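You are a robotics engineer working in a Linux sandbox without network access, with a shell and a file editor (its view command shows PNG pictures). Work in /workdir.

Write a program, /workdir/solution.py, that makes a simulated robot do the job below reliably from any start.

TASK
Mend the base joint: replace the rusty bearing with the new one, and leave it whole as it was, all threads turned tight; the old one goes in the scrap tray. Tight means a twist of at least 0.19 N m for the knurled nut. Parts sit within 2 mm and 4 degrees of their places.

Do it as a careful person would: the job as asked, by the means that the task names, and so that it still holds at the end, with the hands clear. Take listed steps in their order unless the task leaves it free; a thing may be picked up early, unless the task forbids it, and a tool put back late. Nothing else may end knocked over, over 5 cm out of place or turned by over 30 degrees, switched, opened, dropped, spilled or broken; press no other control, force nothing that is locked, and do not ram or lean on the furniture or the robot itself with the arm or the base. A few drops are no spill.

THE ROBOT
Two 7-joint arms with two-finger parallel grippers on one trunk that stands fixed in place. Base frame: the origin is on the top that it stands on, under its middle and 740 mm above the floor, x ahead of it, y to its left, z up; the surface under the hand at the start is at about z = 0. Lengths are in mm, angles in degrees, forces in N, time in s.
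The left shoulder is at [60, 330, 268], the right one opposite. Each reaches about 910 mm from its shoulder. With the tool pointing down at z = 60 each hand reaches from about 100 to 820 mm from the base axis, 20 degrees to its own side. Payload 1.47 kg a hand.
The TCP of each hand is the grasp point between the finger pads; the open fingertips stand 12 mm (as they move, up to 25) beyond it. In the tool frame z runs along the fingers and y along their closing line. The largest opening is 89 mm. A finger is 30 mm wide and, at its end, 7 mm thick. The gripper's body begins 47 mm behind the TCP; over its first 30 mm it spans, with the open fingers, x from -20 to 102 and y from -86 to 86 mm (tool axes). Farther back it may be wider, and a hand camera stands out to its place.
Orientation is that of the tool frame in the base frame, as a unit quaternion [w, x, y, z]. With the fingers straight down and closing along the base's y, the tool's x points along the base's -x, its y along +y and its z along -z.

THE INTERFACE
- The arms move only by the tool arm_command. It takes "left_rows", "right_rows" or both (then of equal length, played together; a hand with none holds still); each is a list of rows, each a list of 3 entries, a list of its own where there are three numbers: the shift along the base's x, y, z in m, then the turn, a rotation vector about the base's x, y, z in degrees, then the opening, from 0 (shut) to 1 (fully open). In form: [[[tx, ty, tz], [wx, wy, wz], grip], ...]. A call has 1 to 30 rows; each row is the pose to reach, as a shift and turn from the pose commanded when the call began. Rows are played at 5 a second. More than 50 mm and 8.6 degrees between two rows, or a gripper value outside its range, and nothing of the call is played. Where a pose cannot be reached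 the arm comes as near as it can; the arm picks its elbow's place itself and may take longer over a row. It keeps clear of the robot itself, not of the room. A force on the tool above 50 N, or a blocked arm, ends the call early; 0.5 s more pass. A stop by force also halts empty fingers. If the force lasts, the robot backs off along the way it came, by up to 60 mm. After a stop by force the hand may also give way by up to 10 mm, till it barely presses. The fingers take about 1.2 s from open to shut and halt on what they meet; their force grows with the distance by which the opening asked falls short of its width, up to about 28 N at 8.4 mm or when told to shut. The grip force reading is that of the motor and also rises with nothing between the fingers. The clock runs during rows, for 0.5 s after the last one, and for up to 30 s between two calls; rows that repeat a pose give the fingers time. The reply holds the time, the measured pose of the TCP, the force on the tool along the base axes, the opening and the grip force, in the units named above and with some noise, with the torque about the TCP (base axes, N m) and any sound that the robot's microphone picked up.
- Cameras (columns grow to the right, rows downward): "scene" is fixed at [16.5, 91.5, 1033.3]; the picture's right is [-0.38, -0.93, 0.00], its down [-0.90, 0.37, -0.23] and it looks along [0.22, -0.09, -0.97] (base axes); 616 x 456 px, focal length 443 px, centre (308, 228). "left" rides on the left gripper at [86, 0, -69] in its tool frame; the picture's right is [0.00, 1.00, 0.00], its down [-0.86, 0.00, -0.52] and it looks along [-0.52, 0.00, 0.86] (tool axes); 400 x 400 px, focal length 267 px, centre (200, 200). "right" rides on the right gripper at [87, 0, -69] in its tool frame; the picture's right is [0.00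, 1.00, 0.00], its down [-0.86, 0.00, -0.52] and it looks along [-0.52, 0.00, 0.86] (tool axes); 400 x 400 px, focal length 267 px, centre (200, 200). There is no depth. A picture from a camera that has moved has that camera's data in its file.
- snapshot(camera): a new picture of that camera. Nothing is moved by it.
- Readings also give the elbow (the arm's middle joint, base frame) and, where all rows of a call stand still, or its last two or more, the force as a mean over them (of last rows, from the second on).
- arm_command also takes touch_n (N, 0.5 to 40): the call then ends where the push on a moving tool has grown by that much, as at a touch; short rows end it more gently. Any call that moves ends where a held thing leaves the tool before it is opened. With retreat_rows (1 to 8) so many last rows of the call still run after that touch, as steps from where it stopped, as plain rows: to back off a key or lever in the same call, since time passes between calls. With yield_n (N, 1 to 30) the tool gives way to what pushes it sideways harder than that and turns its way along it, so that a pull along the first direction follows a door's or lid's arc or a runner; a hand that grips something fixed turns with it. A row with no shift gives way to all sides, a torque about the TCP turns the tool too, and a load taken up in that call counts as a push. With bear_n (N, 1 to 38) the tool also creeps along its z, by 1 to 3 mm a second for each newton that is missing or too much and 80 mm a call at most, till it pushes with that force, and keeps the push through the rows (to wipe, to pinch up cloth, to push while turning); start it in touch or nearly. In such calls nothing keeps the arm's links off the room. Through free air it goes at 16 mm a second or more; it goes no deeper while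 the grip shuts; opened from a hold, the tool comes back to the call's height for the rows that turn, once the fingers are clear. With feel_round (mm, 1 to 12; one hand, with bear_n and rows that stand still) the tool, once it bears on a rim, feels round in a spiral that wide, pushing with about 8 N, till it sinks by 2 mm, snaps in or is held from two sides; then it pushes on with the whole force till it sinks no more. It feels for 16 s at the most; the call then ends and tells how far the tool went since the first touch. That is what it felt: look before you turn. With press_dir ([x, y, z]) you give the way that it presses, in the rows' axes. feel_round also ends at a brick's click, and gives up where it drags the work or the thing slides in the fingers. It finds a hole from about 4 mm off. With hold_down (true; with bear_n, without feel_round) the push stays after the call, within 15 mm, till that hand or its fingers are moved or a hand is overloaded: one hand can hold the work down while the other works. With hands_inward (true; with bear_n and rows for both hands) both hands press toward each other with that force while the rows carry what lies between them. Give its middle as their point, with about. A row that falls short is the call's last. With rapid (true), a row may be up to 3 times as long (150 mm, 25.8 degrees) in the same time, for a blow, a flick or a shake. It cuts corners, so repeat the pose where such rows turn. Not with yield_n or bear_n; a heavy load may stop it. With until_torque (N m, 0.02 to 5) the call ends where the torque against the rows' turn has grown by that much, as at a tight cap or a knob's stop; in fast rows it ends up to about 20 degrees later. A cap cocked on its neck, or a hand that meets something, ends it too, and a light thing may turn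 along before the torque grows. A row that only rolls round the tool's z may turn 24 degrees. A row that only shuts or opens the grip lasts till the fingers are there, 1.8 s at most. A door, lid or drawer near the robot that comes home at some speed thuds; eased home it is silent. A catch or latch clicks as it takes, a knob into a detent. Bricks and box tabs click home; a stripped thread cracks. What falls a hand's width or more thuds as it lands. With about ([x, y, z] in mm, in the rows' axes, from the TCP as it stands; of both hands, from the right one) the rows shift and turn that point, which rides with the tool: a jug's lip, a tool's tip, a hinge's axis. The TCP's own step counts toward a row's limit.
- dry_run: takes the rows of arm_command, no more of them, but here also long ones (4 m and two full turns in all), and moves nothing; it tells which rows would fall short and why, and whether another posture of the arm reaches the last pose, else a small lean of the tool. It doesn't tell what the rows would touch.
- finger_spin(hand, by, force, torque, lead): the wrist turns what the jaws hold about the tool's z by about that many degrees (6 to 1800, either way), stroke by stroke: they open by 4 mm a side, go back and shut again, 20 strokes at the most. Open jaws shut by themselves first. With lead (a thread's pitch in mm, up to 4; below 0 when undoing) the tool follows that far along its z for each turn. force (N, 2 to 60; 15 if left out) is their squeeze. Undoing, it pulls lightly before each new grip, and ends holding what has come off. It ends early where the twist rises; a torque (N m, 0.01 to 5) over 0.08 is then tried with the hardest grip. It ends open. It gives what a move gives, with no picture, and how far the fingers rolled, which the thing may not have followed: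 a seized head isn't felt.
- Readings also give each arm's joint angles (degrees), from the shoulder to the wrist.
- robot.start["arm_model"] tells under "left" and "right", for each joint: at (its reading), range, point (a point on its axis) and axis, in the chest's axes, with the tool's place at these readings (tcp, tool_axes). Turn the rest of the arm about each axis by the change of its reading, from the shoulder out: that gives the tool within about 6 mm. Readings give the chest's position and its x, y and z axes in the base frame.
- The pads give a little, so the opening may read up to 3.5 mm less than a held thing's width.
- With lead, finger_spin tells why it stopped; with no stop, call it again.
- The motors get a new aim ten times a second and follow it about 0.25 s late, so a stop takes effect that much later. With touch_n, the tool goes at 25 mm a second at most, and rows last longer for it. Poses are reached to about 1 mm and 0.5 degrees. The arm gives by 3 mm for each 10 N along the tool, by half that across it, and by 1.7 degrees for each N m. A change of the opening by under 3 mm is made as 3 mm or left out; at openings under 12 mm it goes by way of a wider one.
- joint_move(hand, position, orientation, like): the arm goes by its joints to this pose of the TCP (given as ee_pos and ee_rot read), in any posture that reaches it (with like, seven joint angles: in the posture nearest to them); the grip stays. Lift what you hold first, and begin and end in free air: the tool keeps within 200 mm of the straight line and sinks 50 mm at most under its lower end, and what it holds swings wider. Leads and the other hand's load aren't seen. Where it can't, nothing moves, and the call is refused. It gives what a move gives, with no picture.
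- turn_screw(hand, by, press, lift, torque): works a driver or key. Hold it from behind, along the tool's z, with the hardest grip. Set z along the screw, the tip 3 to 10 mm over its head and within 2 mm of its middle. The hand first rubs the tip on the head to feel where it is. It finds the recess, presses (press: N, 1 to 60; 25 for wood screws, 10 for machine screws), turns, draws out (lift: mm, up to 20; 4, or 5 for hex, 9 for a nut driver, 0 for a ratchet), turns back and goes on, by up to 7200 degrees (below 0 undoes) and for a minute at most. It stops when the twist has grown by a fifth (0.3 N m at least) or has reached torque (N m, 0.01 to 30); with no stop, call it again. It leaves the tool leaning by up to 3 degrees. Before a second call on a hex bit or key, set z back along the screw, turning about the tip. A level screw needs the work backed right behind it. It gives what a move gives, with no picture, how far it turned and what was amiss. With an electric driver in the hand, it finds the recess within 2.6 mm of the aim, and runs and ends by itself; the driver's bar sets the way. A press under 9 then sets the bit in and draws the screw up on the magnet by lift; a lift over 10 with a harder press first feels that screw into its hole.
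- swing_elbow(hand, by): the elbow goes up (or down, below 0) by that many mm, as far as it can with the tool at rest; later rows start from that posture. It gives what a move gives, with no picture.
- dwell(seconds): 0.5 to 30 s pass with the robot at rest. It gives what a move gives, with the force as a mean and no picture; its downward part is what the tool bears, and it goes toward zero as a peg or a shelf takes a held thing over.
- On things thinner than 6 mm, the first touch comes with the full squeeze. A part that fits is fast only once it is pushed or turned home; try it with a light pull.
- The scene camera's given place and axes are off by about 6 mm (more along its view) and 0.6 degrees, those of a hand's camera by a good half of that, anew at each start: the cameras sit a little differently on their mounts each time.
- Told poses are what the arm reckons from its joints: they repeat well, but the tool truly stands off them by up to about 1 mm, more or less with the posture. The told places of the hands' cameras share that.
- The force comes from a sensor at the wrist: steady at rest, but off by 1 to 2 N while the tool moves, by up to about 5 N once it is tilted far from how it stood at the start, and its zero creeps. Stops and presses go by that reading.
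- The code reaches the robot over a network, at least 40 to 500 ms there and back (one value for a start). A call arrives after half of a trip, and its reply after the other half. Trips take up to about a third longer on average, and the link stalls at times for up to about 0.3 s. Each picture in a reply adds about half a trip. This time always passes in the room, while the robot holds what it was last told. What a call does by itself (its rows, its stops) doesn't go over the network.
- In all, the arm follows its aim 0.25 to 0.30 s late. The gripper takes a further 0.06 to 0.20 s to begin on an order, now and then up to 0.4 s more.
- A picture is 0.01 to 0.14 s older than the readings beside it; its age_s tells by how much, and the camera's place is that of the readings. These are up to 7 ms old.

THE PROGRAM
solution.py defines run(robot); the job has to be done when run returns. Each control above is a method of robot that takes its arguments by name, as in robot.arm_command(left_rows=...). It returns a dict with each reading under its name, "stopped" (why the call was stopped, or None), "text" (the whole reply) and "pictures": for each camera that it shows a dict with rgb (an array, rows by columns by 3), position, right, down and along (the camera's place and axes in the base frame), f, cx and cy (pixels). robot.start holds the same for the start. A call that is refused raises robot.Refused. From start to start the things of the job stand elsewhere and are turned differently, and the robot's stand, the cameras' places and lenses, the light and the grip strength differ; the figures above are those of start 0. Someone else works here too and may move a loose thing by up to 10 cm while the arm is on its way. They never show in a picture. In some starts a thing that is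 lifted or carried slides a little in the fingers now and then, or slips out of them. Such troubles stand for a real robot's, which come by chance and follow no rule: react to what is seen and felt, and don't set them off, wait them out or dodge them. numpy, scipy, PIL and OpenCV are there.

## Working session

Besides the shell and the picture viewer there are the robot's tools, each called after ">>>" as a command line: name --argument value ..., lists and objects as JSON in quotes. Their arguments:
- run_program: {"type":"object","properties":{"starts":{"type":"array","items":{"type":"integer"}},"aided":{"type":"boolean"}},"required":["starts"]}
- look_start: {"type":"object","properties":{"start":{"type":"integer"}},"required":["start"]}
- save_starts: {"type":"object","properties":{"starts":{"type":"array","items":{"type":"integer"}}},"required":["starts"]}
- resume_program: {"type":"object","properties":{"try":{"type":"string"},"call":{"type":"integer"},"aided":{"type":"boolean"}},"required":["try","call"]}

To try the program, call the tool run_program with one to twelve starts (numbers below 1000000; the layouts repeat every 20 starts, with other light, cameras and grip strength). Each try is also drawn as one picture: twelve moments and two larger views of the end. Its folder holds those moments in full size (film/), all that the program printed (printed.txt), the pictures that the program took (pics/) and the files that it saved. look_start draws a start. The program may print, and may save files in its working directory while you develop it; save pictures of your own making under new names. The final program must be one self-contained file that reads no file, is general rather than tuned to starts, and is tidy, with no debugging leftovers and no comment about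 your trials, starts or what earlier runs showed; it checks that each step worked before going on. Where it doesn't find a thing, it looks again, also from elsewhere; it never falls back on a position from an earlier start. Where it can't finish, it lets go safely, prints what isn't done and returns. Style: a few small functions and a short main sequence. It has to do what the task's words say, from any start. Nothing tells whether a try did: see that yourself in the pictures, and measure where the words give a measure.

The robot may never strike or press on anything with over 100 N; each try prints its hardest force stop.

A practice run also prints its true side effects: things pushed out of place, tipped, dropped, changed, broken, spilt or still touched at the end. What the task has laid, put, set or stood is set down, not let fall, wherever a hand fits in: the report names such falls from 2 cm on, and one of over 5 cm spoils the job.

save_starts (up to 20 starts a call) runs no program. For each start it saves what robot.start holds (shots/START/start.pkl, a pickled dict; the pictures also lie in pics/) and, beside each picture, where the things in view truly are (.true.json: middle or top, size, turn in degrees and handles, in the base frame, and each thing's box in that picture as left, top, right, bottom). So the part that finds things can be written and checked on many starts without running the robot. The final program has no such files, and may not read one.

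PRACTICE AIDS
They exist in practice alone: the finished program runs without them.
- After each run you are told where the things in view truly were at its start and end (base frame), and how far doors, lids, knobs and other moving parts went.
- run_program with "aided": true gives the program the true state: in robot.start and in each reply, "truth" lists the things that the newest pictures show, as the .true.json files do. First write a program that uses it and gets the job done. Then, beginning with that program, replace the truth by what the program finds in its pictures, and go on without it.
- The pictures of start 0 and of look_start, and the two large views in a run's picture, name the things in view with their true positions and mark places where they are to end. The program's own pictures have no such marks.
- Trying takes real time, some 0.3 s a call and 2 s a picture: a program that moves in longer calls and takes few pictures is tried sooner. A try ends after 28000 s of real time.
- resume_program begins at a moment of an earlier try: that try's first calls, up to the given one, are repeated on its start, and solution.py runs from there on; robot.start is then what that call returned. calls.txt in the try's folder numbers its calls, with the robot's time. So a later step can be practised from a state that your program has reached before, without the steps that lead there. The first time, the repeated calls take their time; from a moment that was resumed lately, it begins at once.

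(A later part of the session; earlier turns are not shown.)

```bash
cd /workdir; sed -n 420,800p solution.py
```

```text
def bulk(mask, size):
    """A mask without the patches that are narrower than size."""
    return cv2.morphologyEx(mask.astype(np.uint8), cv2.MORPH_OPEN, np.ones((size // CELL,) * 2)) > 0


def at(layer, points):
    cells = np.rint((np.asarray(points)[..., :2] - CELLS[0, 0, :2]) / CELL).astype(int)
    cells = np.clip(cells, 0, np.subtract(layer.shape, 1))
    return layer[cells[..., 0], cells[..., 1]]


class Bench:
    """What has been seen of the table and the things on it."""

    def __init__(self):
        self.votes = np.zeros(CELLS.shape[:2])  # above zero where enough views showed the table bare
        self.joint = self.rails = self.tray = None
        self.feet = {}

    def learn(self, view):
        self.votes += view.sample(view.bare_table() - np.float32(.15), CELLS)

    def shun(self, place):
        """Take a place for occupied."""
        self.votes[apart(CELLS, place) < 25] = -5

    def heights(self, without=None, unknown=15):
        """A height map. Of the patches never seen bare, small ones count as unknown high and wide ones as tall."""
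        taken = (self.votes <= 0) & ~box(self.joint, (240, 140), self.rails)
        layers = [(box(self.joint, (220, 122), self.rails), 10), (box(self.joint, (100, 100), self.rails), 31),
                  (apart(CELLS, self.joint) < 4, SPINDLE_STEP)]
        layers += [(apart(CELLS, column) < 70, TALL) for column in (*SHOULDERS, (0, 0))]
        if self.tray:
            middle, size, angle = self.tray
            taken &= ~box(middle, size + 60, angle)
            layers += [(box(middle, size + 8, angle) & ~box(middle, size - 8, angle), 22), (box(*self.tray), 4)]
        for part, foot in self.feet.items():
            taken &= apart(CELLS, foot) > part.radius + 20
            if part is not without:
                layers.append((apart(CELLS, foot) < part.radius + 3, foot[2] + part.height))
        return np.max([mask * height for mask, height in layers + [(taken, unknown), (bulk(taken, 75), TALL)]], 0)

    def room(self):
        """Each cell's distance inside the outline of the table."""
        outline, cells = np.zeros(self.votes.shape, np.uint8), np.argwhere(bulk(self.votes > 0, 55))
        if len(cells):
            cv2.fillConvexPoly(outline, cv2.convexHull(cells[:, ::-1].astype(np.int32)), 1)
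        return depth(outline > 0)

    def nearest(self, arm, near, spans, *margins):
        """The place nearest to near, within these spans of the arm's shoulder, where no margin is negative."""
        span = apart(CELLS, arm.shoulder)
        spare = np.minimum.reduce([*margins, span - spans[0], spans[1] - span, CELLS[..., 0] - 150,
                                   apart(CELLS, arm.shoulder * (1, -1)) - 280])
        return CELLS.reshape(-1, 3)[(apart(CELLS, near) + 30 * np.maximum(-spare, 0)).argmin()]

    def free_spot(self, arm, part, near, roomy):
        """A bare place where the arm can set the part down; a roomy one lets the hand lean to any side."""
        heights = self.heights(part)
        return self.nearest(arm, near, (380 if roomy else 260, 560), depth(heights < 65) - (165 if roomy else 105),
                            depth(heights == 0) - max(part.radius + 25, part.width / 2 + 45))

    def viewpoint(self, arm, near, span):
        """A place at least span from the shoulder where the hand can roll round, clear of walls and tall things."""
        if self.rails is None:
            return self.nearest(arm, near, (span, 480), 480 - CELLS[..., 0])
        return self.nearest(arm, near, (span, 600), self.room() - 140, depth(self.heights() < TALL) - 80)

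    def crowding(self, part, foot, ways):
        """For each way to bring the open hand to a part's place: 0 if it has ample room, about 1 where it touches."""
        outline, heights = hand_outline(part), self.heights(part)
        points = np.array([foot + attitude(way.yaw, way.lean).apply(outline[:, :3] - way.hold) for way in ways])
        room = np.full(points.shape[:2], np.inf)
        for level in np.unique(heights[heights > 0]):
            room = np.where(points[..., 2] < level, np.minimum(room, at(depth(heights < level), points)), room)
        return (np.maximum(1 - room / outline[:, 3], 0) ** 2).sum(1)

    def camouflage(self, part):
        """The cells where a part cannot be told from its ground: the cap is as red as the tray."""
        middle, size, angle = self.tray
        return box(middle, size + 8, angle) & (part is CAP)

    def patches(self, views, part):
        """Places on the table and on what stands there, and how much each looks to bear the part."""
        heights = self.heights(part, unknown=0)
        places = (CELLS + UP * heights[..., None])[(heights < TALL) & (self.room() > 0) & ~self.camouflage(part)]
        total, count = np.zeros(len(places)), np.ones(len(places))
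        for view in views:
            seen = view.sees(places)
            if seen.any():
                total[seen] += view.patch_fit(part, places[seen])
                count += seen
        return places, total / count * np.where(places[:, 2] == 0, 1, .35)


# ---------------------------------------------------------------- the arms

@dataclass
class Way:
    """A way to hold a part at its place."""
    yaw: float
    lean: float
    hold: np.ndarray    # the part's foot in the tool's axes
    slant: float = 0    # the part's axis slants as a tool with this lean
    turn: float = 0     # the change of lean that is to bring the part upright, or nearer to it
    cost: float = 0

    def tcp(self, foot):
        return foot - attitude(self.yaw, self.lean).apply(self.hold)


def ways_to_take(part, axis, neutral, prefer):
    """Ways to close the fingers on a diameter of a part. Those that leave it more upright cost less."""
    if abs(axis[2]) == 1:
        choices = [(neutral + roll, slant) for roll in range(-STROKE, STROKE + 1, 15)
                   for slant in ((0,) if axis[2] > 0 else (180, -180))]
    else:
        tilt = round(np.degrees(np.arccos(axis[2])))
        choices = [(neutral + wrap(heading(side * axis) - neutral), side * tilt) for side in (1, -1)]
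    for yaw, slant in choices:
        most = 62 if abs(slant) > 135 else 45
        for lean in {-20, 0, 20, most, int(np.clip(slant, -20, most))}:
            turn = int(np.clip(lean - slant, -20, most)) - lean
            cost = abs(slant + turn) / 60 + .3 * (lean != slant) + abs(lean) / 500 + abs(yaw - prefer) / 1000
            yield Way(yaw, lean, best_hold(part, slant, lean, turn), slant, turn, cost)


class Arm:
    """One arm and the pose that it was last told."""

    def __init__(self, robot, hand):
        self.robot, self.hand, self.reply = robot, hand, robot.start
        self.side = 1 if hand == "left" else -1
        self.shoulder = SHOULDERS[0] * (1, self.side)
        self.aim, self.lean, self.opening = self.read("ee_pos"), 0, FULL
        self.yaw = self.neutral(self.aim) + self.side * self.read("joint angles")[6]
        self.yaw += self.twist()[2]
        self.mount = np.zeros(6)    # error of the camera's told place
        self.sighted = None         # the spindle, as its camera sees it
        self.axis = None            # the spindle, as its fingers feel it
        self.load = None            # the part that it carries
        self.way = None             # how it took that part
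        self.mark = 0               # direction of the load's line or pins, less the yaw
        self.knocks = 0

    def read(self, key):
        return np.array(self.reply[f"{self.hand}_{key}"], float)

    def twist(self):
        measured = Rotation.from_quat(np.roll(self.read("ee_rot"), -1))
        return (measured * attitude(self.yaw, self.lean).inv()).as_rotvec(degrees=True)

    def neutral(self, xy):
        """The yaw at which the wrist is in the middle of its range."""
        return heading(xy[:2] - self.shoulder) + 180

    def within(self, xy):
        """The nearest place over which the hand can point straight down."""
        span = apart(xy, self.shoulder)
        return self.shoulder + (xy[:2] - self.shoulder) * np.clip(span, 220, 640) / span

    def holds(self, part):
        return abs(self.read("opening") - part.width) < 4

    def rows(self, poses):
        """Rows for poses given as x, y, z, yaw and lean."""
        back = attitude(self.yaw, self.lean).inv()
        return [[((pose[:3] - self.aim) / 1000).tolist(), (attitude(*pose[3:]) * back).as_rotvec(degrees=True).tolist(),
                 self.opening / FULL] for pose in poses]

    def path(self, start, goal, step, roll):
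        """Poses from start to goal, on a line that bends round the arm's own column."""
        line = np.linspace(start, goal, 100)
        span = apart(line, self.shoulder)
        line[:, :2] = self.shoulder + (line[:, :2] - self.shoulder) * np.maximum(
            1, min(span[0], span[-1], 250) / span)[:, None]
        shift, turn = (np.linalg.norm(moves, axis=1) for moves in np.split(np.diff(line, axis=0), [3], axis=1))
        rows = np.r_[0, np.cumsum(np.maximum(shift / step, turn / roll) + 1e-9)]
        marks = np.linspace(0, rows[-1], max(1, int(np.ceil(rows[-1] - 1e-3))) + 1)[1:]
        return np.array([np.interp(marks, rows, column) for column in line.T]).T

    def can_reach(self, point, yaw, lean):
        start, above = np.r_[self.aim, self.yaw, self.lean], np.r_[point[:2], TRAVEL, yaw, lean]
        poses = np.vstack([self.path(start, above, 150, 45), np.r_[point, yaw, lean]])
        return "every row" in self.robot.dry_run(**{f"{self.hand}_rows": self.rows(poses)})["text"]

    def command(self, rows, **stop):
        self.reply = self.robot.arm_command(**{f"{self.hand}_rows": rows}, **stop)

    def go(self, xy=None, z=None, yaw=None, lean=None, opening=None, step=40, roll=8, **stop):
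        """Move; False if the touch or torque in stop ended the move early."""
        goal = np.r_[self.aim[:2] if xy is None else xy[:2], self.aim[2] if z is None else z,
                     self.yaw if yaw is None else yaw, self.lean if lean is None else lean]
        self.opening = self.opening if opening is None else min(opening, FULL)
        if np.linalg.norm(goal[:3] - self.aim) * roll > 1.2 * abs(goal[3] - self.yaw):
            roll = min(roll, 8)     # only rows that barely shift may roll farther
        poses = self.path(np.r_[self.aim, self.yaw, self.lean], goal, step, roll)
        for first in range(0, len(poses), 30):
            chunk = poses[first:first + 30]
            self.command(self.rows(chunk), **stop)
            text, stopped = self.reply["text"], self.reply["stopped"]
            if "on the row's line" in text:
                self.aim = np.r_[self.aim[:2], self.read("ee_pos")[2]]
                return False
            if stopped or "out of reach" in text:
                self.adopt_measured_pose(chunk)
                if "torque grew" in text:
                    return False
                self.fall_short(stopped or "out of reach")
            self.aim, (self.yaw, self.lean) = chunk[-1, :3], chunk[-1, 3:]
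        if self.load and not self.holds(self.load):
            raise Setback(f"the {self.load.name} slipped out of the fingers")
        return True

    def fall_short(self, why):
        """Report a move that did not arrive. An arm that keeps running into things must not go on."""
        self.knocks += "passed its limit" in why or "something outside" in why
        raise (Failure if self.knocks > 2 else Setback)(f"the {self.hand} arm did not get there ({why})")

    def adopt_measured_pose(self, poses):
        """Carry on from where a move along these poses was cut short, with the tool set straight again."""
        errors = []
        for self.yaw, self.lean in poses[:, 3:]:
            errors.append(np.linalg.norm(self.twist()))
        self.aim, (self.yaw, self.lean) = self.read("ee_pos"), poses[np.argmin(errors), 3:]
        self.yaw += self.twist()[2]
        self.command([[[0, 0, 0], np.clip(-self.twist(), -4, 4).tolist(), self.opening / FULL]])

    def over(self, xy, yaw=None, lean=0, z=TRAVEL, opening=None):
        """Rise, and go over a place; without a yaw, the wrist keeps its roll. A strong lean is made on the spot."""
        if yaw is None:
            yaw = self.neutral(xy) + np.clip(self.yaw - self.neutral(self.aim), -90, 90)
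        level = max(z, min(self.aim[2], LOOKOUT))
        if self.aim[2] < min(z, LOOKOUT) - 5 or self.lean > 20:
            self.go(z=min(level, LOOKOUT), lean=min(self.lean, 20))
        self.go(xy, level, yaw, min(lean, 20), opening, step=35)
        if lean <= 20 and abs(self.read("joint angles")[2]) > 55:  # the elbow has drifted to one side
            with suppress(self.robot.Refused):
                self.reply = self.robot.swing_elbow(hand=self.hand, by=300)
        if level > z + 1 or lean > 20:
            self.go(z=z, lean=lean)

    def swing(self, xy, z):
        """Rise, and go by the joints to point down over a place with the elbow up."""
        with suppress(Setback):
            self.go(z=max(self.aim[2], ALOFT), lean=min(self.lean, 20))
        yaw = self.neutral(xy)
        try:
            self.reply = self.robot.joint_move(
                hand=self.hand, position=[*map(float, xy), z], like=[self.side * (180 - yaw), -20, 0, 90, 0, 110, 0],
                orientation=np.roll(attitude(yaw, 0).as_quat(), 1).tolist())
        except self.robot.Refused:
            self.over(xy, yaw, z=z)
            return
        self.aim, self.yaw, self.lean = self.read("ee_pos"), yaw, 0
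        if self.reply["stopped"]:
            self.fall_short(self.reply["stopped"])

    def untangle(self):
        """If the arm has wound itself into an odd posture, bring it back to the usual one."""
        joints = self.read("joint angles")
        if abs(joints[2]) > 75 or abs(self.side * joints[6] - self.yaw + self.neutral(self.aim)) > 35:
            self.swing(self.shoulder + 350 * unit(np.clip(self.neutral(self.aim) - 180, -45, 45)), ALOFT)

    def feel_for_hole(self):
        """Bear on a rim with the load and feel round till it sinks."""
        pose = np.r_[self.aim, self.yaw, self.lean][None]
        self.command(self.rows(pose) * 5, bear_n=7, feel_round=3)
        self.adopt_measured_pose(pose)

    def relax(self):
        """Raise the empty hand a little, and make up for what a push has left between its aim and its place."""
        self.go(z=self.aim[2] + 10)
        if np.linalg.norm(self.read("ee_pos") - self.aim) > 2:
            self.aim = self.read("ee_pos")

    def feel_axis(self):
        """Correct the spindle's place across the fingers, which grip something that sits on it."""
        across = unit(self.yaw + 90)
        self.axis = self.axis + across * ((self.read("ee_pos")[:2] - self.axis) @ across)

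    def grip(self, part):
        self.go(opening=0)
        return self.holds(part)

    def release(self, part):
        self.load = None
        self.go(opening=part.width + 13)

    def look(self):
        self.reply = {**self.reply, **self.robot.snapshot(camera=self.hand)}
        self.aim = self.aim + np.clip((self.read("ee_pos") - self.aim) / 2, -1.2, 1.2)  # keeps errors from adding up
        return View(self.reply["pictures"][self.hand], self.mount)


# ---------------------------------------------------------------- the job

class Job:
    """The steps of the repair, and what is known of the parts between them."""

    def __init__(self, robot):
        self.robot, self.bench = robot, Bench()
        self.arms = [Arm(robot, "left"), Arm(robot, "right")]
        self.main = self.arm = None     # the arm nearest to the joint, and the one at work
        self.marks = {}                 # direction of the plate's line and the pulley's pins
        self.astray = set()             # parts that may not stand upright where they were last seen
        self.tried = []                 # place, yaw and lean of the approaches that have not led to a grip or a release
        self.examined = []              # where the part that is wanted has been looked for closely

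    def rest(self, arm, work):
        """Draw an arm back, as far from the work as the room over the table allows."""
        room = self.bench.room()
        spots = [arm.shoulder + 230 * unit(angle) for angle in range(-70, 71, 10)]
        ahead = arm.shoulder + (230, 0)
        spot = max([ahead] + [spot for spot in spots if at(room, spot) > 110], key=lambda spot: apart(spot, work))
        arm.swing(spot, RESTING)

    def use(self, *places):
        """Put the arm to work that best reaches these places."""
        def cost(arm):
            spans = [apart(place, arm.shoulder) for place in places]
            misses = [not nearest < span < 690 or apart(place, arm.shoulder * (1, -1)) < 230
                      for place, span, nearest in zip(places, spans, (110, 200))]
            return arm.axis is None, misses, max(spans) - 120 * (arm is self.main)
        return self.switch(min(self.arms, key=cost), places[0])

    def switch(self, arm, work):
        if arm is not self.arm:
            self.rest(self.arms[1 - self.arms.index(arm)], work)
            self.arm = arm
        return arm

    def look_round(self, xy, z, count):
        """Views from over a place, with the wrist rolled to several sides."""
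        arm, views = self.arm, []
        yaws = sorted(arm.neutral(xy) + np.linspace(-STROKE, STROKE, count), reverse=arm.yaw > arm.neutral(arm.aim))
        arm.over(xy, yaws[0], z=z if apart(xy, arm.aim) < 30 else LOOKOUT, opening=FULL)
        for yaw in yaws:
            arm.go(z=z, yaw=yaw, roll=20)
            views.append(arm.look())
        return views

    def search(self, name, detect, near):
        """Look round from one place after another until detect finds something in the views."""
        places = sorted(np.mgrid[300:501:200, -400:401:200].reshape(2, -1).T, key=partial(apart, near))
        for place in [near, *places[:7]]:
            try:
                arm = self.use(place)
                arm.untangle()
                views = self.look_round(self.bench.viewpoint(arm, place, 330), LOOKOUT, 4)
                for view in views:
                    self.bench.learn(view)
                found = detect(views)
            except Setback as setback:
                print(f"Trying again: {setback}.")
                continue
            if found is not None:
                return found
        raise Failure(f"the {name} is nowhere to be seen")

    def examine(self, part, views, lost):
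        """Look closely at the likeliest places for a part that was lost somewhere; gives its foot and axis, or None."""
        bench = self.bench
        places, scores = bench.patches(views, part)
        scores /= 1 + (apart(places, lost) / 400) ** 2
        scores[apart(places, bench.joint) < 9] = part in bench.feet and apart(lost, bench.joint) < 100
        for _ in range(3):
            odds = scores * .55 ** sum(apart(places, place) < part.radius + 15 for place in self.examined)
            if odds.max() < .02:
                return None
            place = places[odds.argmax()]
            pose = self.inspect(part, place)
            self.examined += [place] * (1 if pose else 2)
            if pose:
                return pose
        return None

    def inspect(self, part, place):
        """The foot and the axis of a part at about this place, from close views, or None."""
        bench, arm = self.bench, self.use(place)
```

```bash
cd /workdir; sed -n 800,1175p solution.py
```

```text
        bench, arm = self.bench, self.use(place)
        arm.untangle()
        if apart(place, bench.joint) < 9:
            lowest, highest = part.seat, max(part.seat + 10, SPINDLE_STEP + 2)
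            middle = np.r_[arm.sighted, (lowest + highest) / 2]
            return find_pose(self.look_round(arm.axis, 220, 4), part, middle, (4, 4, (highest - lowest) / 2 + 1))
        views = [view for view in self.look_round(bench.viewpoint(arm, place, 250), 220, 4) if view.sees(place)]
        places, scores = bench.patches(views, part)
        scores *= (apart(places, place) < 40) & (apart(places, bench.joint) > 9)
        if scores.max() < .04:
            return None
        best = (scores > .8 * scores.max()) & (places[:, 2] == places[scores.argmax(), 2])
        pose = find_pose(views, part, places[best].mean(0))
        return pose if pose and not at(bench.camouflage(part), pose[0] + pose[1] * part.height / 2) else None

    def find(self, part):
        """The foot and the axis of a part: as it was left or, if it has gone astray, from a search."""
        foot, axis = self.bench.feet.get(part, self.bench.joint), UP
        if part in self.astray:
            foot, axis = self.search(part.name, partial(self.examine, part, lost=foot), foot)
        self.bench.feet[part] = foot
        return foot, axis

    def calibrate_arm(self, arm):
        """Calibrate an arm's camera on the joint, from a high and a low round of views."""
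        bench = self.bench
        self.switch(arm, bench.joint)
        for offset in grid((15, 15, 0), 15)[4::2, :2]:
            try:
                views = [view for z in (LOOKOUT, 175) for view in self.look_round(bench.joint + offset, z, 3)]
                arm.mount, arm.sighted, bench.rails = calibrate(views, bench.joint)
            except Setback as setback:
                print(f"Trying again: {setback}.")
                continue
            bench.joint = arm.axis = arm.sighted
            return views
        if arm is self.main:
            raise Failure("the joint cannot be measured")
        return []

    def survey(self):
        """Find the joint, the tray and the new bearing, and map the table round them."""
        bench = self.bench
        joint = find_joint([View(picture) for picture in self.robot.start["pictures"].values()])
        bench.joint = self.search("joint", find_joint, np.array([300., 0.]) if joint is None else joint)
        other, self.main = sorted(self.arms, key=lambda arm: -apart(arm.shoulder, bench.joint))
        views = self.calibrate_arm(other) + self.calibrate_arm(self.main)
        for view in views:
            bench.learn(view)
        bench.feet = {part: np.r_[bench.joint, part.seat] for part in (OLD, *STACK)}
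        self.marks = {part: bench.rails for part in KEYED}
        bench.tray = find_tray(views) or self.search("scrap tray", find_tray, bench.joint)
        self.astray = {NEW}
        if self.find(NEW)[1][2] == 1:
            self.astray, self.examined = set(), []

    def square_yaw(self):
        """The yaw over the spindle at which the fingers close along the rails."""
        neutral = self.arm.neutral(self.arm.axis)
        return neutral + wrap(self.bench.rails + 90 - neutral, 180)

    def approach(self, part, foot, ways):
        """Go over a place on the table in the best of these ways that the arm can reach."""
        def cost(way):
            cramped = way.lean > 20 and abs(way.yaw - arm.neutral(foot)) < 60 and apart(foot, arm.shoulder) < 460
            failures = sum(apart(place, foot) < 20 and lean == way.lean and abs(yaw - way.yaw) < 25
                           for place, yaw, lean in self.tried)
            return way.cost + cramped + failures

        arm = self.arm
        costs = 3 * self.bench.crowding(part, foot, ways) + [cost(way) for way in ways]
        for way in (ways[k] for k in costs.argsort()):
            if arm.can_reach(way.tcp(foot), way.yaw, way.lean):
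                self.tried.append((foot, way.yaw, way.lean))
                arm.over(way.tcp(foot), way.yaw, way.lean, opening=None if arm.load else part.width + 18)
                return way
        self.bench.shun(foot)
        raise Setback(f"the {arm.hand} hand cannot reach the place of the {part.name}")

    def lift(self, part, way, z):
        """Raise the gripped part till the TCP is at z, unless something holds it back."""
        arm = self.arm
        arm.load, arm.way, arm.mark = part, way, self.marks.get(part, 0) - arm.yaw
        if not arm.go(z=z, touch_n=15):
            arm.release(part)
            raise Setback(f"the {part.name} is stuck")
        self.tried, self.examined = [], []

    def take_off(self, part, foot, goal):
        """Take a part off the spindle."""
        arm = self.use(foot, goal)
        z = max(PALM, foot[2] + best_hold(part)[2])
        arm.over(foot if apart(foot, arm.axis) > 3 else arm.axis, self.square_yaw(), opening=part.width + 16)
        arm.go(z=z, touch_n=6)
        if arm.aim[2] > z + 5 or not arm.grip(part):
            raise Setback(f"the fingers missed the {part.name}")
        hold = (arm.aim[2] - foot[2]) * UP
        if foot[2] < part.seat + 2:
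            arm.feel_axis()
        if part is NUT:
            self.unscrew()
        self.lift(part, Way(arm.yaw, 0, hold), TRAVEL)

    def unscrew(self):
        """Undo the nut until a light pull lifts it."""
        arm = self.arm
        z, neutral = arm.aim[2] + .5, arm.neutral(arm.axis)
        for _ in range(14):
            arm.release(NUT)
            arm.go(z=z, yaw=neutral - STROKE, roll=23)
            arm.go(arm.axis)
            if not arm.grip(NUT):
                break
            arm.feel_axis()
            z += 1
            arm.go(z=z + .7, yaw=neutral + STROKE, roll=20)
            arm.feel_axis()
            if arm.go(z=z + 7, step=1.5, touch_n=7):
                return
            arm.go(z=z)
        raise Setback("the nut does not come off")

    def pick_up(self, part, foot, axis, goal):
        """Take a loose part, however it lies."""
        arm = self.use(foot, goal)
        neutral = arm.neutral(foot)
        prefer = neutral + wrap(self.marks[part] + 90 - neutral, 180) if part in KEYED else neutral
        way = self.approach(part, foot, list(ways_to_take(part, axis, neutral, prefer)))
        if not arm.go(z=way.tcp(foot)[2] + 55, touch_n=6):
            raise Setback(f"something is in the way to the {part.name}")
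        view = arm.look()
        foot = view.locate(part, foot, (10, 10, 0), axis)
        if foot is None:
            raise Setback(f"the {part.name} has been moved")
        self.bench.feet[part] = foot
        if part in KEYED:
            self.marks[part] = view.mark_angle(part, foot, self.marks[part])
        point = way.tcp(foot)
        arm.go(point)
        arm.go(z=point[2], touch_n=5)
        if arm.aim[2] > point[2] + 3 or not arm.grip(part):
            raise Setback(f"the fingers missed the {part.name}")
        way.hold = attitude(way.yaw, way.lean).inv().apply(foot - arm.read("ee_pos")) * (1, 0, 1)
        self.lift(part, way, point[2] + 20)

    def set_down(self, part, place):
        """Set the carried part on the table or in the tray, as upright as the hand can; gives a view of it."""
        arm, took = self.arm, self.arm.way
        slant, neutral = took.slant + took.turn, arm.neutral(place)
        foot = place + UP * resting_height(part, slant)
        ways = [Way(yaw, took.lean + took.turn, took.hold, cost=abs(yaw - arm.yaw) / 1000)
                for yaw in neutral + np.arange(-STROKE, STROKE + 1, 15)]
        for way in ways:
            way.cost += slant > 45 and abs(way.yaw - neutral) < 70  # crosswise, it can be taken from either end
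        way = self.approach(part, foot, ways)
        arm.go(z=way.tcp(foot)[2] - 4, touch_n=4)
        if arm.aim[2] > way.tcp(foot)[2] + 14:
            self.bench.shun(place)
            raise Setback(f"something is in the way of the {part.name}")
        self.bench.feet[part], self.marks[part] = place, arm.mark + arm.yaw
        arm.release(part)
        self.tried = []
        arm.over(place, arm.yaw, z=130)
        view = arm.look()
        foot = view.locate(part, place, (12, 12, 0))
        if foot is None or abs(slant) > 45:
            raise Setback(f"the {part.name} does not stand upright where it was set down")
        self.bench.feet[part] = foot
        self.astray.discard(part)
        return view

    def park(self, part, near=None):
        """Set the carried part down on a free spot of the table."""
        way = self.arm.way
        roomy = abs(way.slant + way.turn) > 45 or way.lean + way.turn != 0
        self.set_down(part, self.bench.free_spot(self.arm, part, self.bench.joint if near is None else near, roomy))

    def scrap(self, part):
        """Set the carried part down in the scrap tray, and see that it lies there."""
        arm, bench = self.arm, self.bench
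        arm.over(bench.tray[0] - 35 * unit(arm.neutral(bench.tray[0])), arm.neutral(bench.tray[0]), z=TRAVEL)
        tray = find_tray([arm.look()])
        if tray is None:
            self.park(part)
            bench.tray = self.search("scrap tray", find_tray, bench.tray[0])
            raise Setback("the scrap tray has been moved")
        bench.tray = tray
        view = self.set_down(part, np.r_[tray[0], 4])
        if view.shows("red", bench.feet[part] + ring(part.radius + 8, 0)[None]).mean() < .6:
            raise Setback(f"the {part.name} is not in the tray")

    def thread_on(self, part, z):
        """Lower the carried part over the spindle till the TCP is at z; where it catches, feel for the way."""
        arm, (beside, _, below) = self.arm, self.arm.way.hold
        yaw, mouth = arm.yaw, below + (SPINDLE_TIP if part in (NUT, CAP) else SPINDLE_STEP)
        centre = arm.axis + beside * unit(yaw)
        arm.go(centre, SPINDLE_TIP + below + 6)
        arm.go(z=mouth + 4, touch_n=4)
        for twist in (2, -2, 4, -4, 6, -6, 0):
            arm.aim = arm.read("ee_pos")
            arm.go(centre)
            if arm.go(z=min(mouth - 7, arm.aim[2]), step=1, touch_n=8):
                arm.go(z=max(PALM, z - 5), touch_n=7)
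            if arm.aim[2] > max(z + 1, mouth - 6):
                arm.feel_for_hole()
            if arm.aim[2] < z + (3.5 if part is NUT else 2.5):
                return
            centre = arm.read("ee_pos")[:2]
            arm.go(z=arm.aim[2] + 5, yaw=yaw + twist)
        raise Setback(f"the {part.name} does not go on to the spindle")

    def line_up(self, part):
        """Bring the carried part over the spindle, turned as it is to sit, and see that it is still held straight."""
        arm, yaw = self.arm, self.square_yaw()
        target = self.marks[PULLEY] if part is PLATE else self.bench.rails
        if part in KEYED:
            roll = wrap(target - arm.mark - arm.neutral(arm.axis))
            yaw = arm.neutral(arm.axis) + (roll if abs(roll) < 150 else wrap(roll, 180))
        arm.over(arm.axis, yaw)
        view = arm.look()
        expected = arm.read("ee_pos") - arm.way.hold[2] * UP
        foot, sharpness = climb(partial(view.edge_fit, part), expected, (0, 0, 12), .5)
        if sharpness < .45 or abs(foot[2] - expected[2]) > 2.8:
            raise Setback(f"the {part.name} has shifted in the fingers")
        if part is PLATE:
            arm.go(yaw=yaw + wrap(target - view.mark_angle(part, foot, target), 180))

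    def fit(self, part):
        """Put the carried part in its place in the stack."""
        arm, bench = self.arm, self.bench
        self.line_up(part)
        self.thread_on(part, max(PALM, part.seat + arm.way.hold[2] + (10 if part is NUT else 0)))
        bench.feet[part], z = np.r_[arm.axis, part.seat], arm.aim[2]
        arm.release(part)
        arm.relax()
        if part is NUT:
            self.screw_down(z)
            self.tighten()
        if part is CAP:
            self.press_cap()
        self.check_seat(part)
        if part in KEYED:
            self.square_up(part)

    def overlook(self):
        """A view of the stack from above."""
        self.arm.over(self.arm.axis, self.square_yaw())
        return self.arm.look()

    def check_seat(self, part):
        """See that the part sits at its height on the spindle."""
        view = self.overlook()
        foot, sharpness = climb(partial(view.edge_fit, part), np.r_[self.arm.sighted, part.seat + 4], (0, 0, 6), .5)
        if sharpness < .43 or view.face_fit(part, foot) < .4 or foot[2] > part.seat + 3.5:
            raise Setback(f"the {part.name} does not sit in its place")

    def square_up(self, part):
        """Turn the pulley or the plate till it is square to the rails, as it was."""
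        arm, rails = self.arm, self.bench.rails
        for turns in range(4):
            self.marks[part] = self.overlook().mark_angle(part, np.r_[arm.sighted, part.seat], rails)
            if abs(self.marks[part] - rails) < 1.5 + turns / 3:
                return
            arm.go(z=grip_height(part), opening=part.width + 16, touch_n=6)
            arm.grip(part)
            arm.go(yaw=arm.yaw + rails - self.marks[part], roll=4, until_torque=1)
            arm.release(part)
        raise Setback(f"the {part.name} does not stay square to the rails")

    def screw_down(self, z):
        """Run the nut down its thread, beginning with the TCP at z."""
        arm = self.arm
        neutral = arm.neutral(arm.axis)
        arm.go(arm.axis, z)
        for stroke in range(14):
            arm.go(arm.axis, z, neutral + STROKE, roll=23)
            if not arm.grip(NUT):
                raise Setback("the nut is not on the spindle")
            z = max(z - 1, grip_height(NUT))
            running = arm.go(z=z - 1, yaw=neutral - STROKE, roll=20 if stroke < 8 else 8, until_torque=.15)
            arm.release(NUT)
            if not running:
                break
        if running or stroke < 6:
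            raise Setback("the nut does not run down its thread")

    def tighten(self):
        """Turn the nut on in small steps till the wrist feels enough twist."""
        arm = self.arm
        neutral = arm.neutral(arm.axis)
        arm.go(arm.axis)
        arm.go(z=grip_height(NUT), yaw=neutral + STROKE, roll=23)
        zero, twist = arm.read("torque")[2], 0
        arm.grip(NUT)
        while twist < TIGHT and arm.yaw > neutral - STROKE:
            arm.go(yaw=arm.yaw - 4)
            twist = max(twist, arm.read("torque")[2] - zero)
        arm.release(NUT)
        if twist < .23:
            raise Setback("the nut does not get tight")

    def press_cap(self):
        """Push the cap home with the shut fingertips."""
        arm = self.arm
        z = CAP.seat + CAP.height + fingertips(0)
        arm.over(arm.axis, arm.yaw, opening=0)
        arm.go(z=z + 8)
        arm.go(z=z - 14, touch_n=18)
        home = abs(arm.aim[2] - z) < 2.5
        arm.go(z=TRAVEL)
        arm.go(opening=50)
        if not home:
            raise Setback("the cap has not snapped home")

    def clear_hand(self):
        """Set down what the working hand still carries, or else open it, and sort its posture out."""
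        arm, part = self.arm, self.arm.load
        if part and arm.holds(part):
            arm.untangle()
            self.park(part)
        elif part:
            self.bench.feet[part], self.marks[part], arm.load = np.r_[arm.aim[:2], 0], arm.mark + arm.yaw, None
        if arm.opening == 0:
            arm.go(opening=arm.read("opening") + 12)
        arm.untangle()

    def move(self, part, goal, deliver):
        """Take a part from wherever it is and deliver it, trying again after setbacks."""
        for _ in range(12):
            try:
                self.clear_hand()
                foot, axis = self.find(part)
                if part is OLD and axis[2] == 1 and at(box(*self.bench.tray), foot):
                    return
                if apart(foot, self.bench.joint) < 9 and axis[2] > 0:
                    self.take_off(part, foot, goal)
                else:
                    self.pick_up(part, foot, axis, goal)
                arm = self.arm
                if not (arm.way.lean or arm.way.slant or apart(arm.within(goal), goal) > 50):
                    deliver(part)
                    return
                self.park(part, goal)
            except (Setback, self.robot.Refused) as setback:
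                print(f"Trying again: {setback}.")
                self.astray.add(part)
        raise Failure(f"the {part.name} could not be put in its place")

    def withdraw(self):
        """Let go of everything and draw the working arm back."""
        for _ in range(2 if self.arm else 0):
            try:
                self.clear_hand()
                self.rest(self.arm, self.arm.aim)
                return
            except (Setback, Failure, self.robot.Refused) as trouble:
                print(f"The hand is not clear yet: {trouble}.")


def run(robot):
    job = Job(robot)
    try:
        job.survey()
        joint = job.bench.joint
        for part in reversed(STACK):
            job.move(part, joint, job.park)
        job.move(OLD, job.bench.tray[0], job.scrap)
        for part in (NEW, *STACK):
            job.move(part, joint, job.fit)
        job.square_up(PLATE)
        print("The joint is mended.")
    except (Setback, Failure, robot.Refused) as trouble:
        print(f"The joint is not mended: {trouble}.")
    job.withdraw()
```

```bash
cd /workdir; ls runs/035_start104 runs/035_start108; for s in 102 104 108; do echo == $s; cat runs/035_start$s/printed.txt | head -40; done; grep -n -i "force\|limit\|stop" runs/035_start104/calls.txt | head -20; head -5 runs/035_start104/calls.txt | cut -c1-300
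```

```text
runs/035_start104:
calls.txt
film
film.png
pics
printed.txt
solution.py

runs/035_start108:
calls.txt
film
film.png
pics
printed.txt
solution.py
== 102
Trying again: the left arm did not get there (stopped in row 6 (left hand): the held thing left the tool; the commanded pose is now the measured one).
Trying again: the fingers missed the new bearing.
Trying again: the fingers missed the new bearing.
Trying again: the left arm did not get there (stopped in row 7 (left hand): the held thing left the tool; the commanded pose is now the measured one).
Trying again: the brass spacer has been moved.
Trying again: the brass spacer has been moved.
The joint is mended.
== 104
Trying again: the left arm did not get there (stopped in row 5 (left hand): the force on the tool passed its limit at 50 N (the readings are from after the stop); the commanded pose is now the measured one).
Trying again: the brass spacer does not stand upright where it was set down.
The joint is mended.
== 108
Trying again: the left arm did not get there (stopped in row 5 (left hand): the held thing left the tool; the commanded pose is now the measured one).
Trying again: the knurled nut has been moved.
Trying again: the knurled nut has been moved.
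Trying again: the left hand cannot reach the place of the knurled nut.
Trying again: the left hand cannot reach the place of the knurled nut.
Trying again: the left hand cannot reach the place of the knurled nut.
Trying again: the left hand cannot reach the place of the knurled nut.
Trying again: the left hand cannot reach the place of the knurled nut.
Trying again: the knurled nut has been moved.
The joint is not mended: the knurled nut is nowhere to be seen.
1 1.6 s arm_command
2 5.3 s joint_move
3 7.8 s arm_command
4 8.8 s arm_command
5 9.0 s snapshot
```

```bash
cd /workdir; cat dev/mk.sh; cat dev/tail.py; cat dev/show.sh; ls dev; ls runs | sed 's/_start.*//' | sort | uniq -c
```

```text
#!/bin/sh
cd /workdir/dev && cat main.py "${@:-tail.py}" > ../solution.py && python -c "import ast;ast.parse(open('../solution.py').read())"


# ---- development logging
INJECT = globals().get("INJECT")
_run = run
def run(robot):
    import sys, pickle, traceback, inspect, time
    global find_pose
    np.set_printoptions(precision=1, suppress=True, linewidth=200)
    real = sys.stdout; sys.stdout = open("out.txt", "w", buffering=1); LOG = []; T = {}
    def frames():
        f = sys._getframe(2)
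        while f: yield f; f = f.f_back
    def who():
        names = [f.f_code.co_name for f in frames()]
        return "/".join([n for n in names if n not in ("run", "_run", "_run_code", "_run_module_as_main", "move", "w", "<lambda>", "go", "look", "<listcomp>", "<module>")][:3])
    def partname():
        for f in frames():
            if f.f_code.co_name == "move": return f.f_locals["part"].name
        return "new bearing"
    def true(name):
        t = [t for t in T.get("truth") or [] if t["name"] == name]
        return f"{t[0]['centre']} yaw {t[0]['yaw']} tilt {t[0]['tilt']}" if t else ""
    look0, go0, reach0, pose0, unt0 = Arm.look, Arm.go, Arm.can_reach, find_pose, Arm.swing
    def look(self):
        v = look0(self); tr = T["truth"] = self.reply.get("truth")
        LOG.append(dict(tag=who() + ":" + partname(), hand=self.hand, pic=v.picture, truth=tr, pos=self.read("ee_pos"), yaw=self.yaw, lean=self.lean, mount=self.mount, axis=self.axis, below=self.way.hold[2] if self.way else 0, opening=float(self.read("opening")), time=self.reply["time"]))
        print(f"   look#{len(LOG) - 1} {LOG[-1]['tag']} at {self.read('ee_pos')}", true(partname()))
        return v
    def go(self, *a, **k):
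        err = None
        if INJECT: INJECT(self, who(), partname(), a, k)
        try: r = go0(self, *a, **k)
        except Setback as e: err = r = e
        heard = [l for l in self.reply["text"].split("\n") if l.startswith("heard") or "out of reach" in l]
        j = self.read("joint angles"); odd = abs(self.side * j[6] - self.yaw + self.neutral(self.aim)) > 50
        if err or heard or odd or "touch_n" in k or "until_torque" in k or k.get("opening") == 0 or "screw" in who():
            print(f"   go {self.reply['time']:.0f} {self.hand[0]} {who()} {k.get('touch_n', '')} -> {r} pos {self.read('ee_pos')} d {(self.read('ee_pos') - self.aim)[:2]} yaw {self.yaw - self.neutral(self.aim):.0f} lean {self.lean:.0f} F {self.read('ft_force')} T {self.read('torque')[2]:.2f} open {self.read('opening')} {'ODD ' + str(j) if odd else ''} {' '.join(heard)[:200]}")
        if err: raise err
        return r
    def can_reach(self, *a):
        r = reach0(self, *a)
        if not r: print("   dry no", a[0], round(a[1] - self.neutral(a[0])), a[2])
        return r
    def untangle(self, xy, z):
        j = self.read("joint angles"); t = self.reply["time"]; unt0(self, xy, z)
        print("   swung", self.hand, who(), xy, self.reply["text"][:60].replace("\n", " "), j, "->", self.read("joint angles"), self.read("ee_pos"), self.reply["stopped"])
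    def find_pose(views, part, place, *a):
        t = time.process_time(); r = pose0(views, part, place, *a)
        print(f"   pose {part.name} near {place} {len(views)} views ->", r and (r[0], np.round(r[1], 2).tolist()), "true", true(part.name), f"{time.process_time() - t:.0f}s")
        return r
    feel0, axis0, thread0 = Arm.feel_for_hole, Arm.feel_axis, Job.thread_on
    def feel(self):
        c0 = self.command; R = []
        def c(rows, **k): c0(rows, **k); R.append(self.reply["text"])
        self.command = c
        try: feel0(self)
        finally: del self.command
        print("   feel ->", self.read("ee_pos"), self.twist(), [l[-60:] for l in R[0].split("\n") if not l.startswith(("left", "right", "time", "chest"))])
    def feel_axis(self):
        a = self.axis; axis0(self); print(f"   axis {who()} yaw {self.yaw:.0f} {np.round(self.axis - a, 2).tolist()} -> {np.round(self.axis, 2).tolist()} F {self.read('ft_force')}")
    def thread(self, part, z):
        thread0(self, part, z); a = self.arm; d = a.read("ee_pos")[:2] - a.axis
        print(f"   threaded {part.name} x {d @ unit(a.yaw):.1f} y {d @ unit(a.yaw + 90):.1f} hold {a.way.hold} z {a.aim[2] - z:.1f} F {a.read('ft_force')}")
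    Arm.feel_for_hole, Arm.feel_axis, Job.thread_on = feel, feel_axis, thread
    Arm.look, Arm.go, Arm.can_reach, Arm.swing = look, go, can_reach, untangle
    def wrapm(name):
        f = getattr(Job, name)
        def w(self, *a, **k):
            T["job"] = self
            print(f"{name} {[getattr(x, 'name', getattr(x, '__name__', '' if callable(x) else x)) for x in a if not isinstance(x, list)]} t={self.arm.reply['time'] if self.arm else 0}")
            r = f(self, *a, **k)
            if name == "survey": print("  ", [(a.hand, a.mount, a.axis) for a in self.arms], self.bench.rails, self.bench.tray, self.bench.feet[NEW])
            if name == "find": print("   found", r)
            if name == "approach": print("   way", round(r.yaw - self.arm.neutral(a[1])), r.lean, r.slant, r.turn, r.hold)
            return r
        setattr(Job, name, w)
    for n in ("survey", "move", "search", "inspect", "find", "set_down", "clear_hand", "approach"): wrapm(n)
    try: _run(robot)
    except Exception: traceback.print_exc(file=sys.stdout)
    finally:
        pickle.dump(LOG, open("log.pkl", "wb")); sys.stdout.close(); sys.stdout = real
        print("".join(l[:110].strip() + "\n" for l in open("out.txt") if l.startswith(("Try", "The j", "Trace")))[-600:])
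#!/bin/sh
# show.sh run pattern before after [nth]
f=/workdir/runs/$1/out.txt; n=$(grep -n "$2" $f | sed -n "${5:-1}p" | cut -d: -f1)
sed -n "$((n-$3 > 0 ? n-$3 : 1)),$((n+$4))p" $f | grep -v "look#.*look_round\|screw\|^approach\|^find\|^search\|^clear\|^inspect\|grip/pick\|release/\|^   found" | sed 's/d \[[^]]*\] //; s/T -\?0.0[0-9] //; s/the commanded pose is now the measured one//; s/(the readings are from after the stop)//; s/time: .*left_ee_rot//; s/array//g; s/the \(left\|right\) arm did not get there//' | cut -c1-${W:-190}
aided.py
ba.pkl
ba.py
ba2.py
base.py
cal.pkl
cal2.pkl
col.py
data.py
e.py
edit1.py
fitp.py
inj_turn.py
inject.py
ls_log.py
main.py
main_v1.py
main_v2.py
main_v3.py
main_v4.py
main_v5.py
main_v6.py
mk.sh
mont.py
pdata.py
rh.py
show.sh
t1.py
t_bench.py
t_cal.py
t_cand.py
t_col.py
t_elbow.py
t_elbow2.py
t_false.py
t_fit.py
t_flip.py
t_hand.py
t_hang.py
t_joint.py
t_m.py
t_map.py
t_mask.py
t_mask2.py
t_part.py
t_poses.py
t_reach.py
t_res.py
t_seat.py
t_sets.py
t_sq.py
t_thr.py
tail.py
v0.py
vision.py
x_feel.py
      1 002
      1 003
      1 004
      1 005
      1 006
      1 007
      1 008
      1 009
      1 010
      1 011
      1 012
      1 013
      2 014
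      6 015
     12 016
      1 017
      4 018
      1 019
      1 020
      4 021
      6 022
      6 023
      1 024
      6 025
     10 026
     11 027
      3 028
      6 029
      4 030
     12 031
     12 032
      1 033
     12 034
     12 035
```

```bash
cd /workdir; ls runs/035_start104/pics | grep png | tr '\n' ' '; echo; awk '{print}' runs/035_start104/calls.txt | sed -n 185,300p | tr '\n' ';'
```

```text
000_left.png 000_right.png 000_scene.png 006_left.png 009_left.png 011_left.png 013_left.png 021_right.png 024_right.png 026_right.png 031_right.png 033_right.png 036_right.png 044_left.png 046_left.png 049_left.png 053_left.png 056_left.png 058_left.png 063_left.png 065_left.png 068_left.png 070_left.png 076_left.png 079_left.png 081_left.png 083_left.png 098_left.png 192_left.png 206_left.png 220_left.png 239_left.png 243_left.png 245_left.png 247_left.png 249_left.png 252_left.png 255_left.png 257_left.png 259_left.png 265_left.png 277_left.png 289_right.png 296_right.png 304_left.png 316_left.png 322_left.png 329_left.png 341_left.png 345_left.png 353_left.png 363_left.png 367_left.png 375_left.png 386_left.png 388_left.png 393_left.png 400_left.png 412_left.png 415_left.png 419_left.png 426_left.png 485_left.png 489_left.png 496_left.png 512_left.png 514_left.png 
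185 339.9 s snapshot;186 341.2 s arm_command;187 345.6 s arm_command;188 350.9 s arm_command;189 352.4 s arm_command;190 356.9 s arm_command;191 357.2 s dry_run;192 359.1 s arm_command;193 366.5 s arm_command;194 367.5 s arm_command;195 367.8 s dry_run;196 369.4 s arm_command;197 370.9 s arm_command;198 378.4 s arm_command;199 379.8 s arm_command;200 381.1 s arm_command;201 382.1 s arm_command;202 382.3 s snapshot;203 384.3 s arm_command;204 385.9 s arm_command;205 386.8 s arm_command;206 387.0 s snapshot;207 388.7 s arm_command;208 388.9 s snapshot;209 390.6 s arm_command;210 390.8 s snapshot;211 392.6 s arm_command;212 392.8 s snapshot;213 395.4 s arm_command;214 396.6 s arm_command;215 396.8 s snapshot;216 398.5 s arm_command;217 398.7 s snapshot;218 400.6 s arm_command;219 400.8 s snapshot;220 402.7 s arm_command;221 402.9 s snapshot;222 411.2 s dry_run;223 416.2 s arm_command;224 417.2 s arm_command;225 422.1 s arm_command;226 422.3 s snapshot;227 423.4 s arm_command;228 426.4 s arm_command;229 427.9 s arm_command;230 429.5 s arm_command;231 429.8 s dry_run;232 431.4 s arm_command;233 432.3 s arm_command;234 439.8 s arm_command;235 441.1 s arm_command;236 442.5 s arm_command;237 443.5 s arm_command;238 443.7 s snapshot;239 446.0 s arm_command;240 448.7 s joint_move;241 453.1 s arm_command;242 454.7 s swing_elbow;243 456.2 s arm_command;244 461.0 s arm_command;245 463.1 s arm_command;246 467.9 s arm_command;247 470.5 s arm_command;248 470.7 s snapshot;249 471.1 s dry_run;250 472.7 s arm_command;251 479.7 s arm_command;252 481.0 s arm_command;253 482.4 s arm_command;254 483.4 s arm_command;255 483.5 s snapshot;256 485.9 s arm_command;257 488.0 s joint_move;258 488.3 s dry_run;259 492.5 s arm_command;260 493.9 s arm_command;261 499.1 s arm_command;262 499.3 s snapshot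;263 500.4 s arm_command;264 503.8 s arm_command;265 505.9 s arm_command;266 507.4 s arm_command;267 507.8 s dry_run;268 509.3 s arm_command;269 512.7 s arm_command;270 520.1 s arm_command;271 521.5 s arm_command;272 522.9 s arm_command;273 524.4 s arm_command;274 524.6 s snapshot;275 525.1 s dry_run;276 526.2 s arm_command;277 529.9 s arm_command;278 534.9 s arm_command;279 535.1 s snapshot;280 536.2 s arm_command;281 539.2 s arm_command;282 541.3 s arm_command;283 542.9 s arm_command;284 544.4 s arm_command;285 548.8 s arm_command;286 549.0 s snapshot;287 550.0 s arm_command;288 551.8 s arm_command;289 552.8 s arm_command;290 555.4 s arm_command;291 568.5 s arm_command;292 569.6 s arm_command;293 571.0 s arm_command;294 572.0 s arm_command;295 573.3 s arm_command;296 574.3 s arm_command;297 574.5 s snapshot;298 574.9 s dry_run;299 577.4 s arm_command;300 582.4 s arm_command;
```

View /workdir/runs/035_start104/film.png

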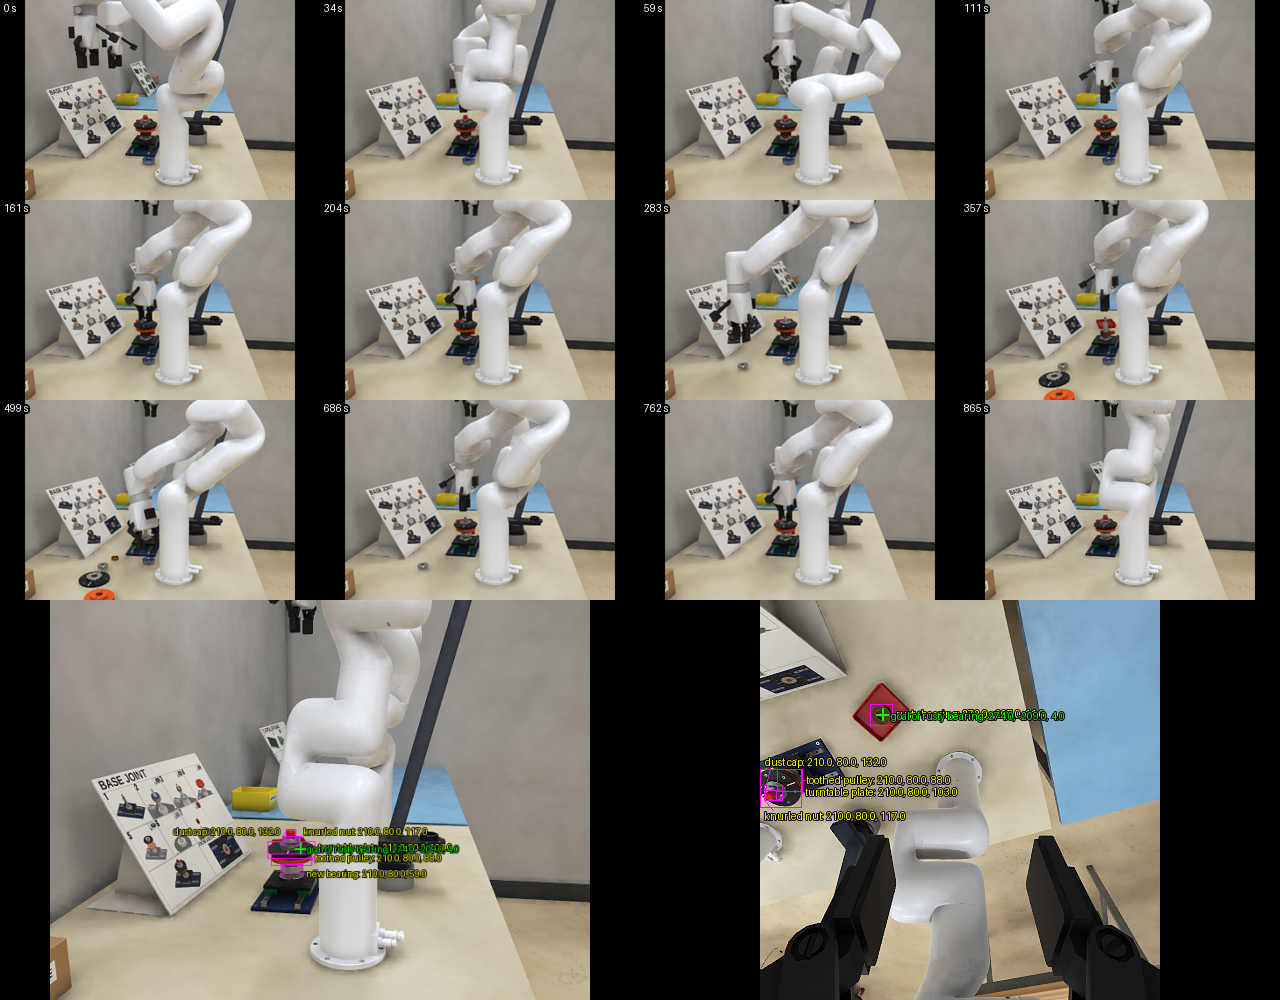

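```bash
cd /workdir; cat > solution.py <<'EOF'
import numpy as np
def run(robot):
    print(robot.start["text"])
    pos = np.array(robot.start["left_ee_pos"])
    g = 0.0
    for k in range(9):
        z = robot.start["left_ee_pos"][2] if k == 0 else r["left_ee_pos"][2]
        dz = -min(40, z - 10) if z > 62 else -8
        r = robot.arm_command(left_rows=[[[0, 0, dz / 1000], [0, 0, 0], g]], touch_n=4)
        print(r["stopped"], r["left_ee_pos"], r["left_ft_force"], r["left_torque"], r["left_joint angles"], r["left_elbow"], r["left_opening"])
        if r["stopped"] or "on the row's line" in r["text"]:
            print(r["text"]); break
    robot.snapshot(camera="left"); robot.snapshot(camera="scene")
EOF
```

```text
(no output)
```

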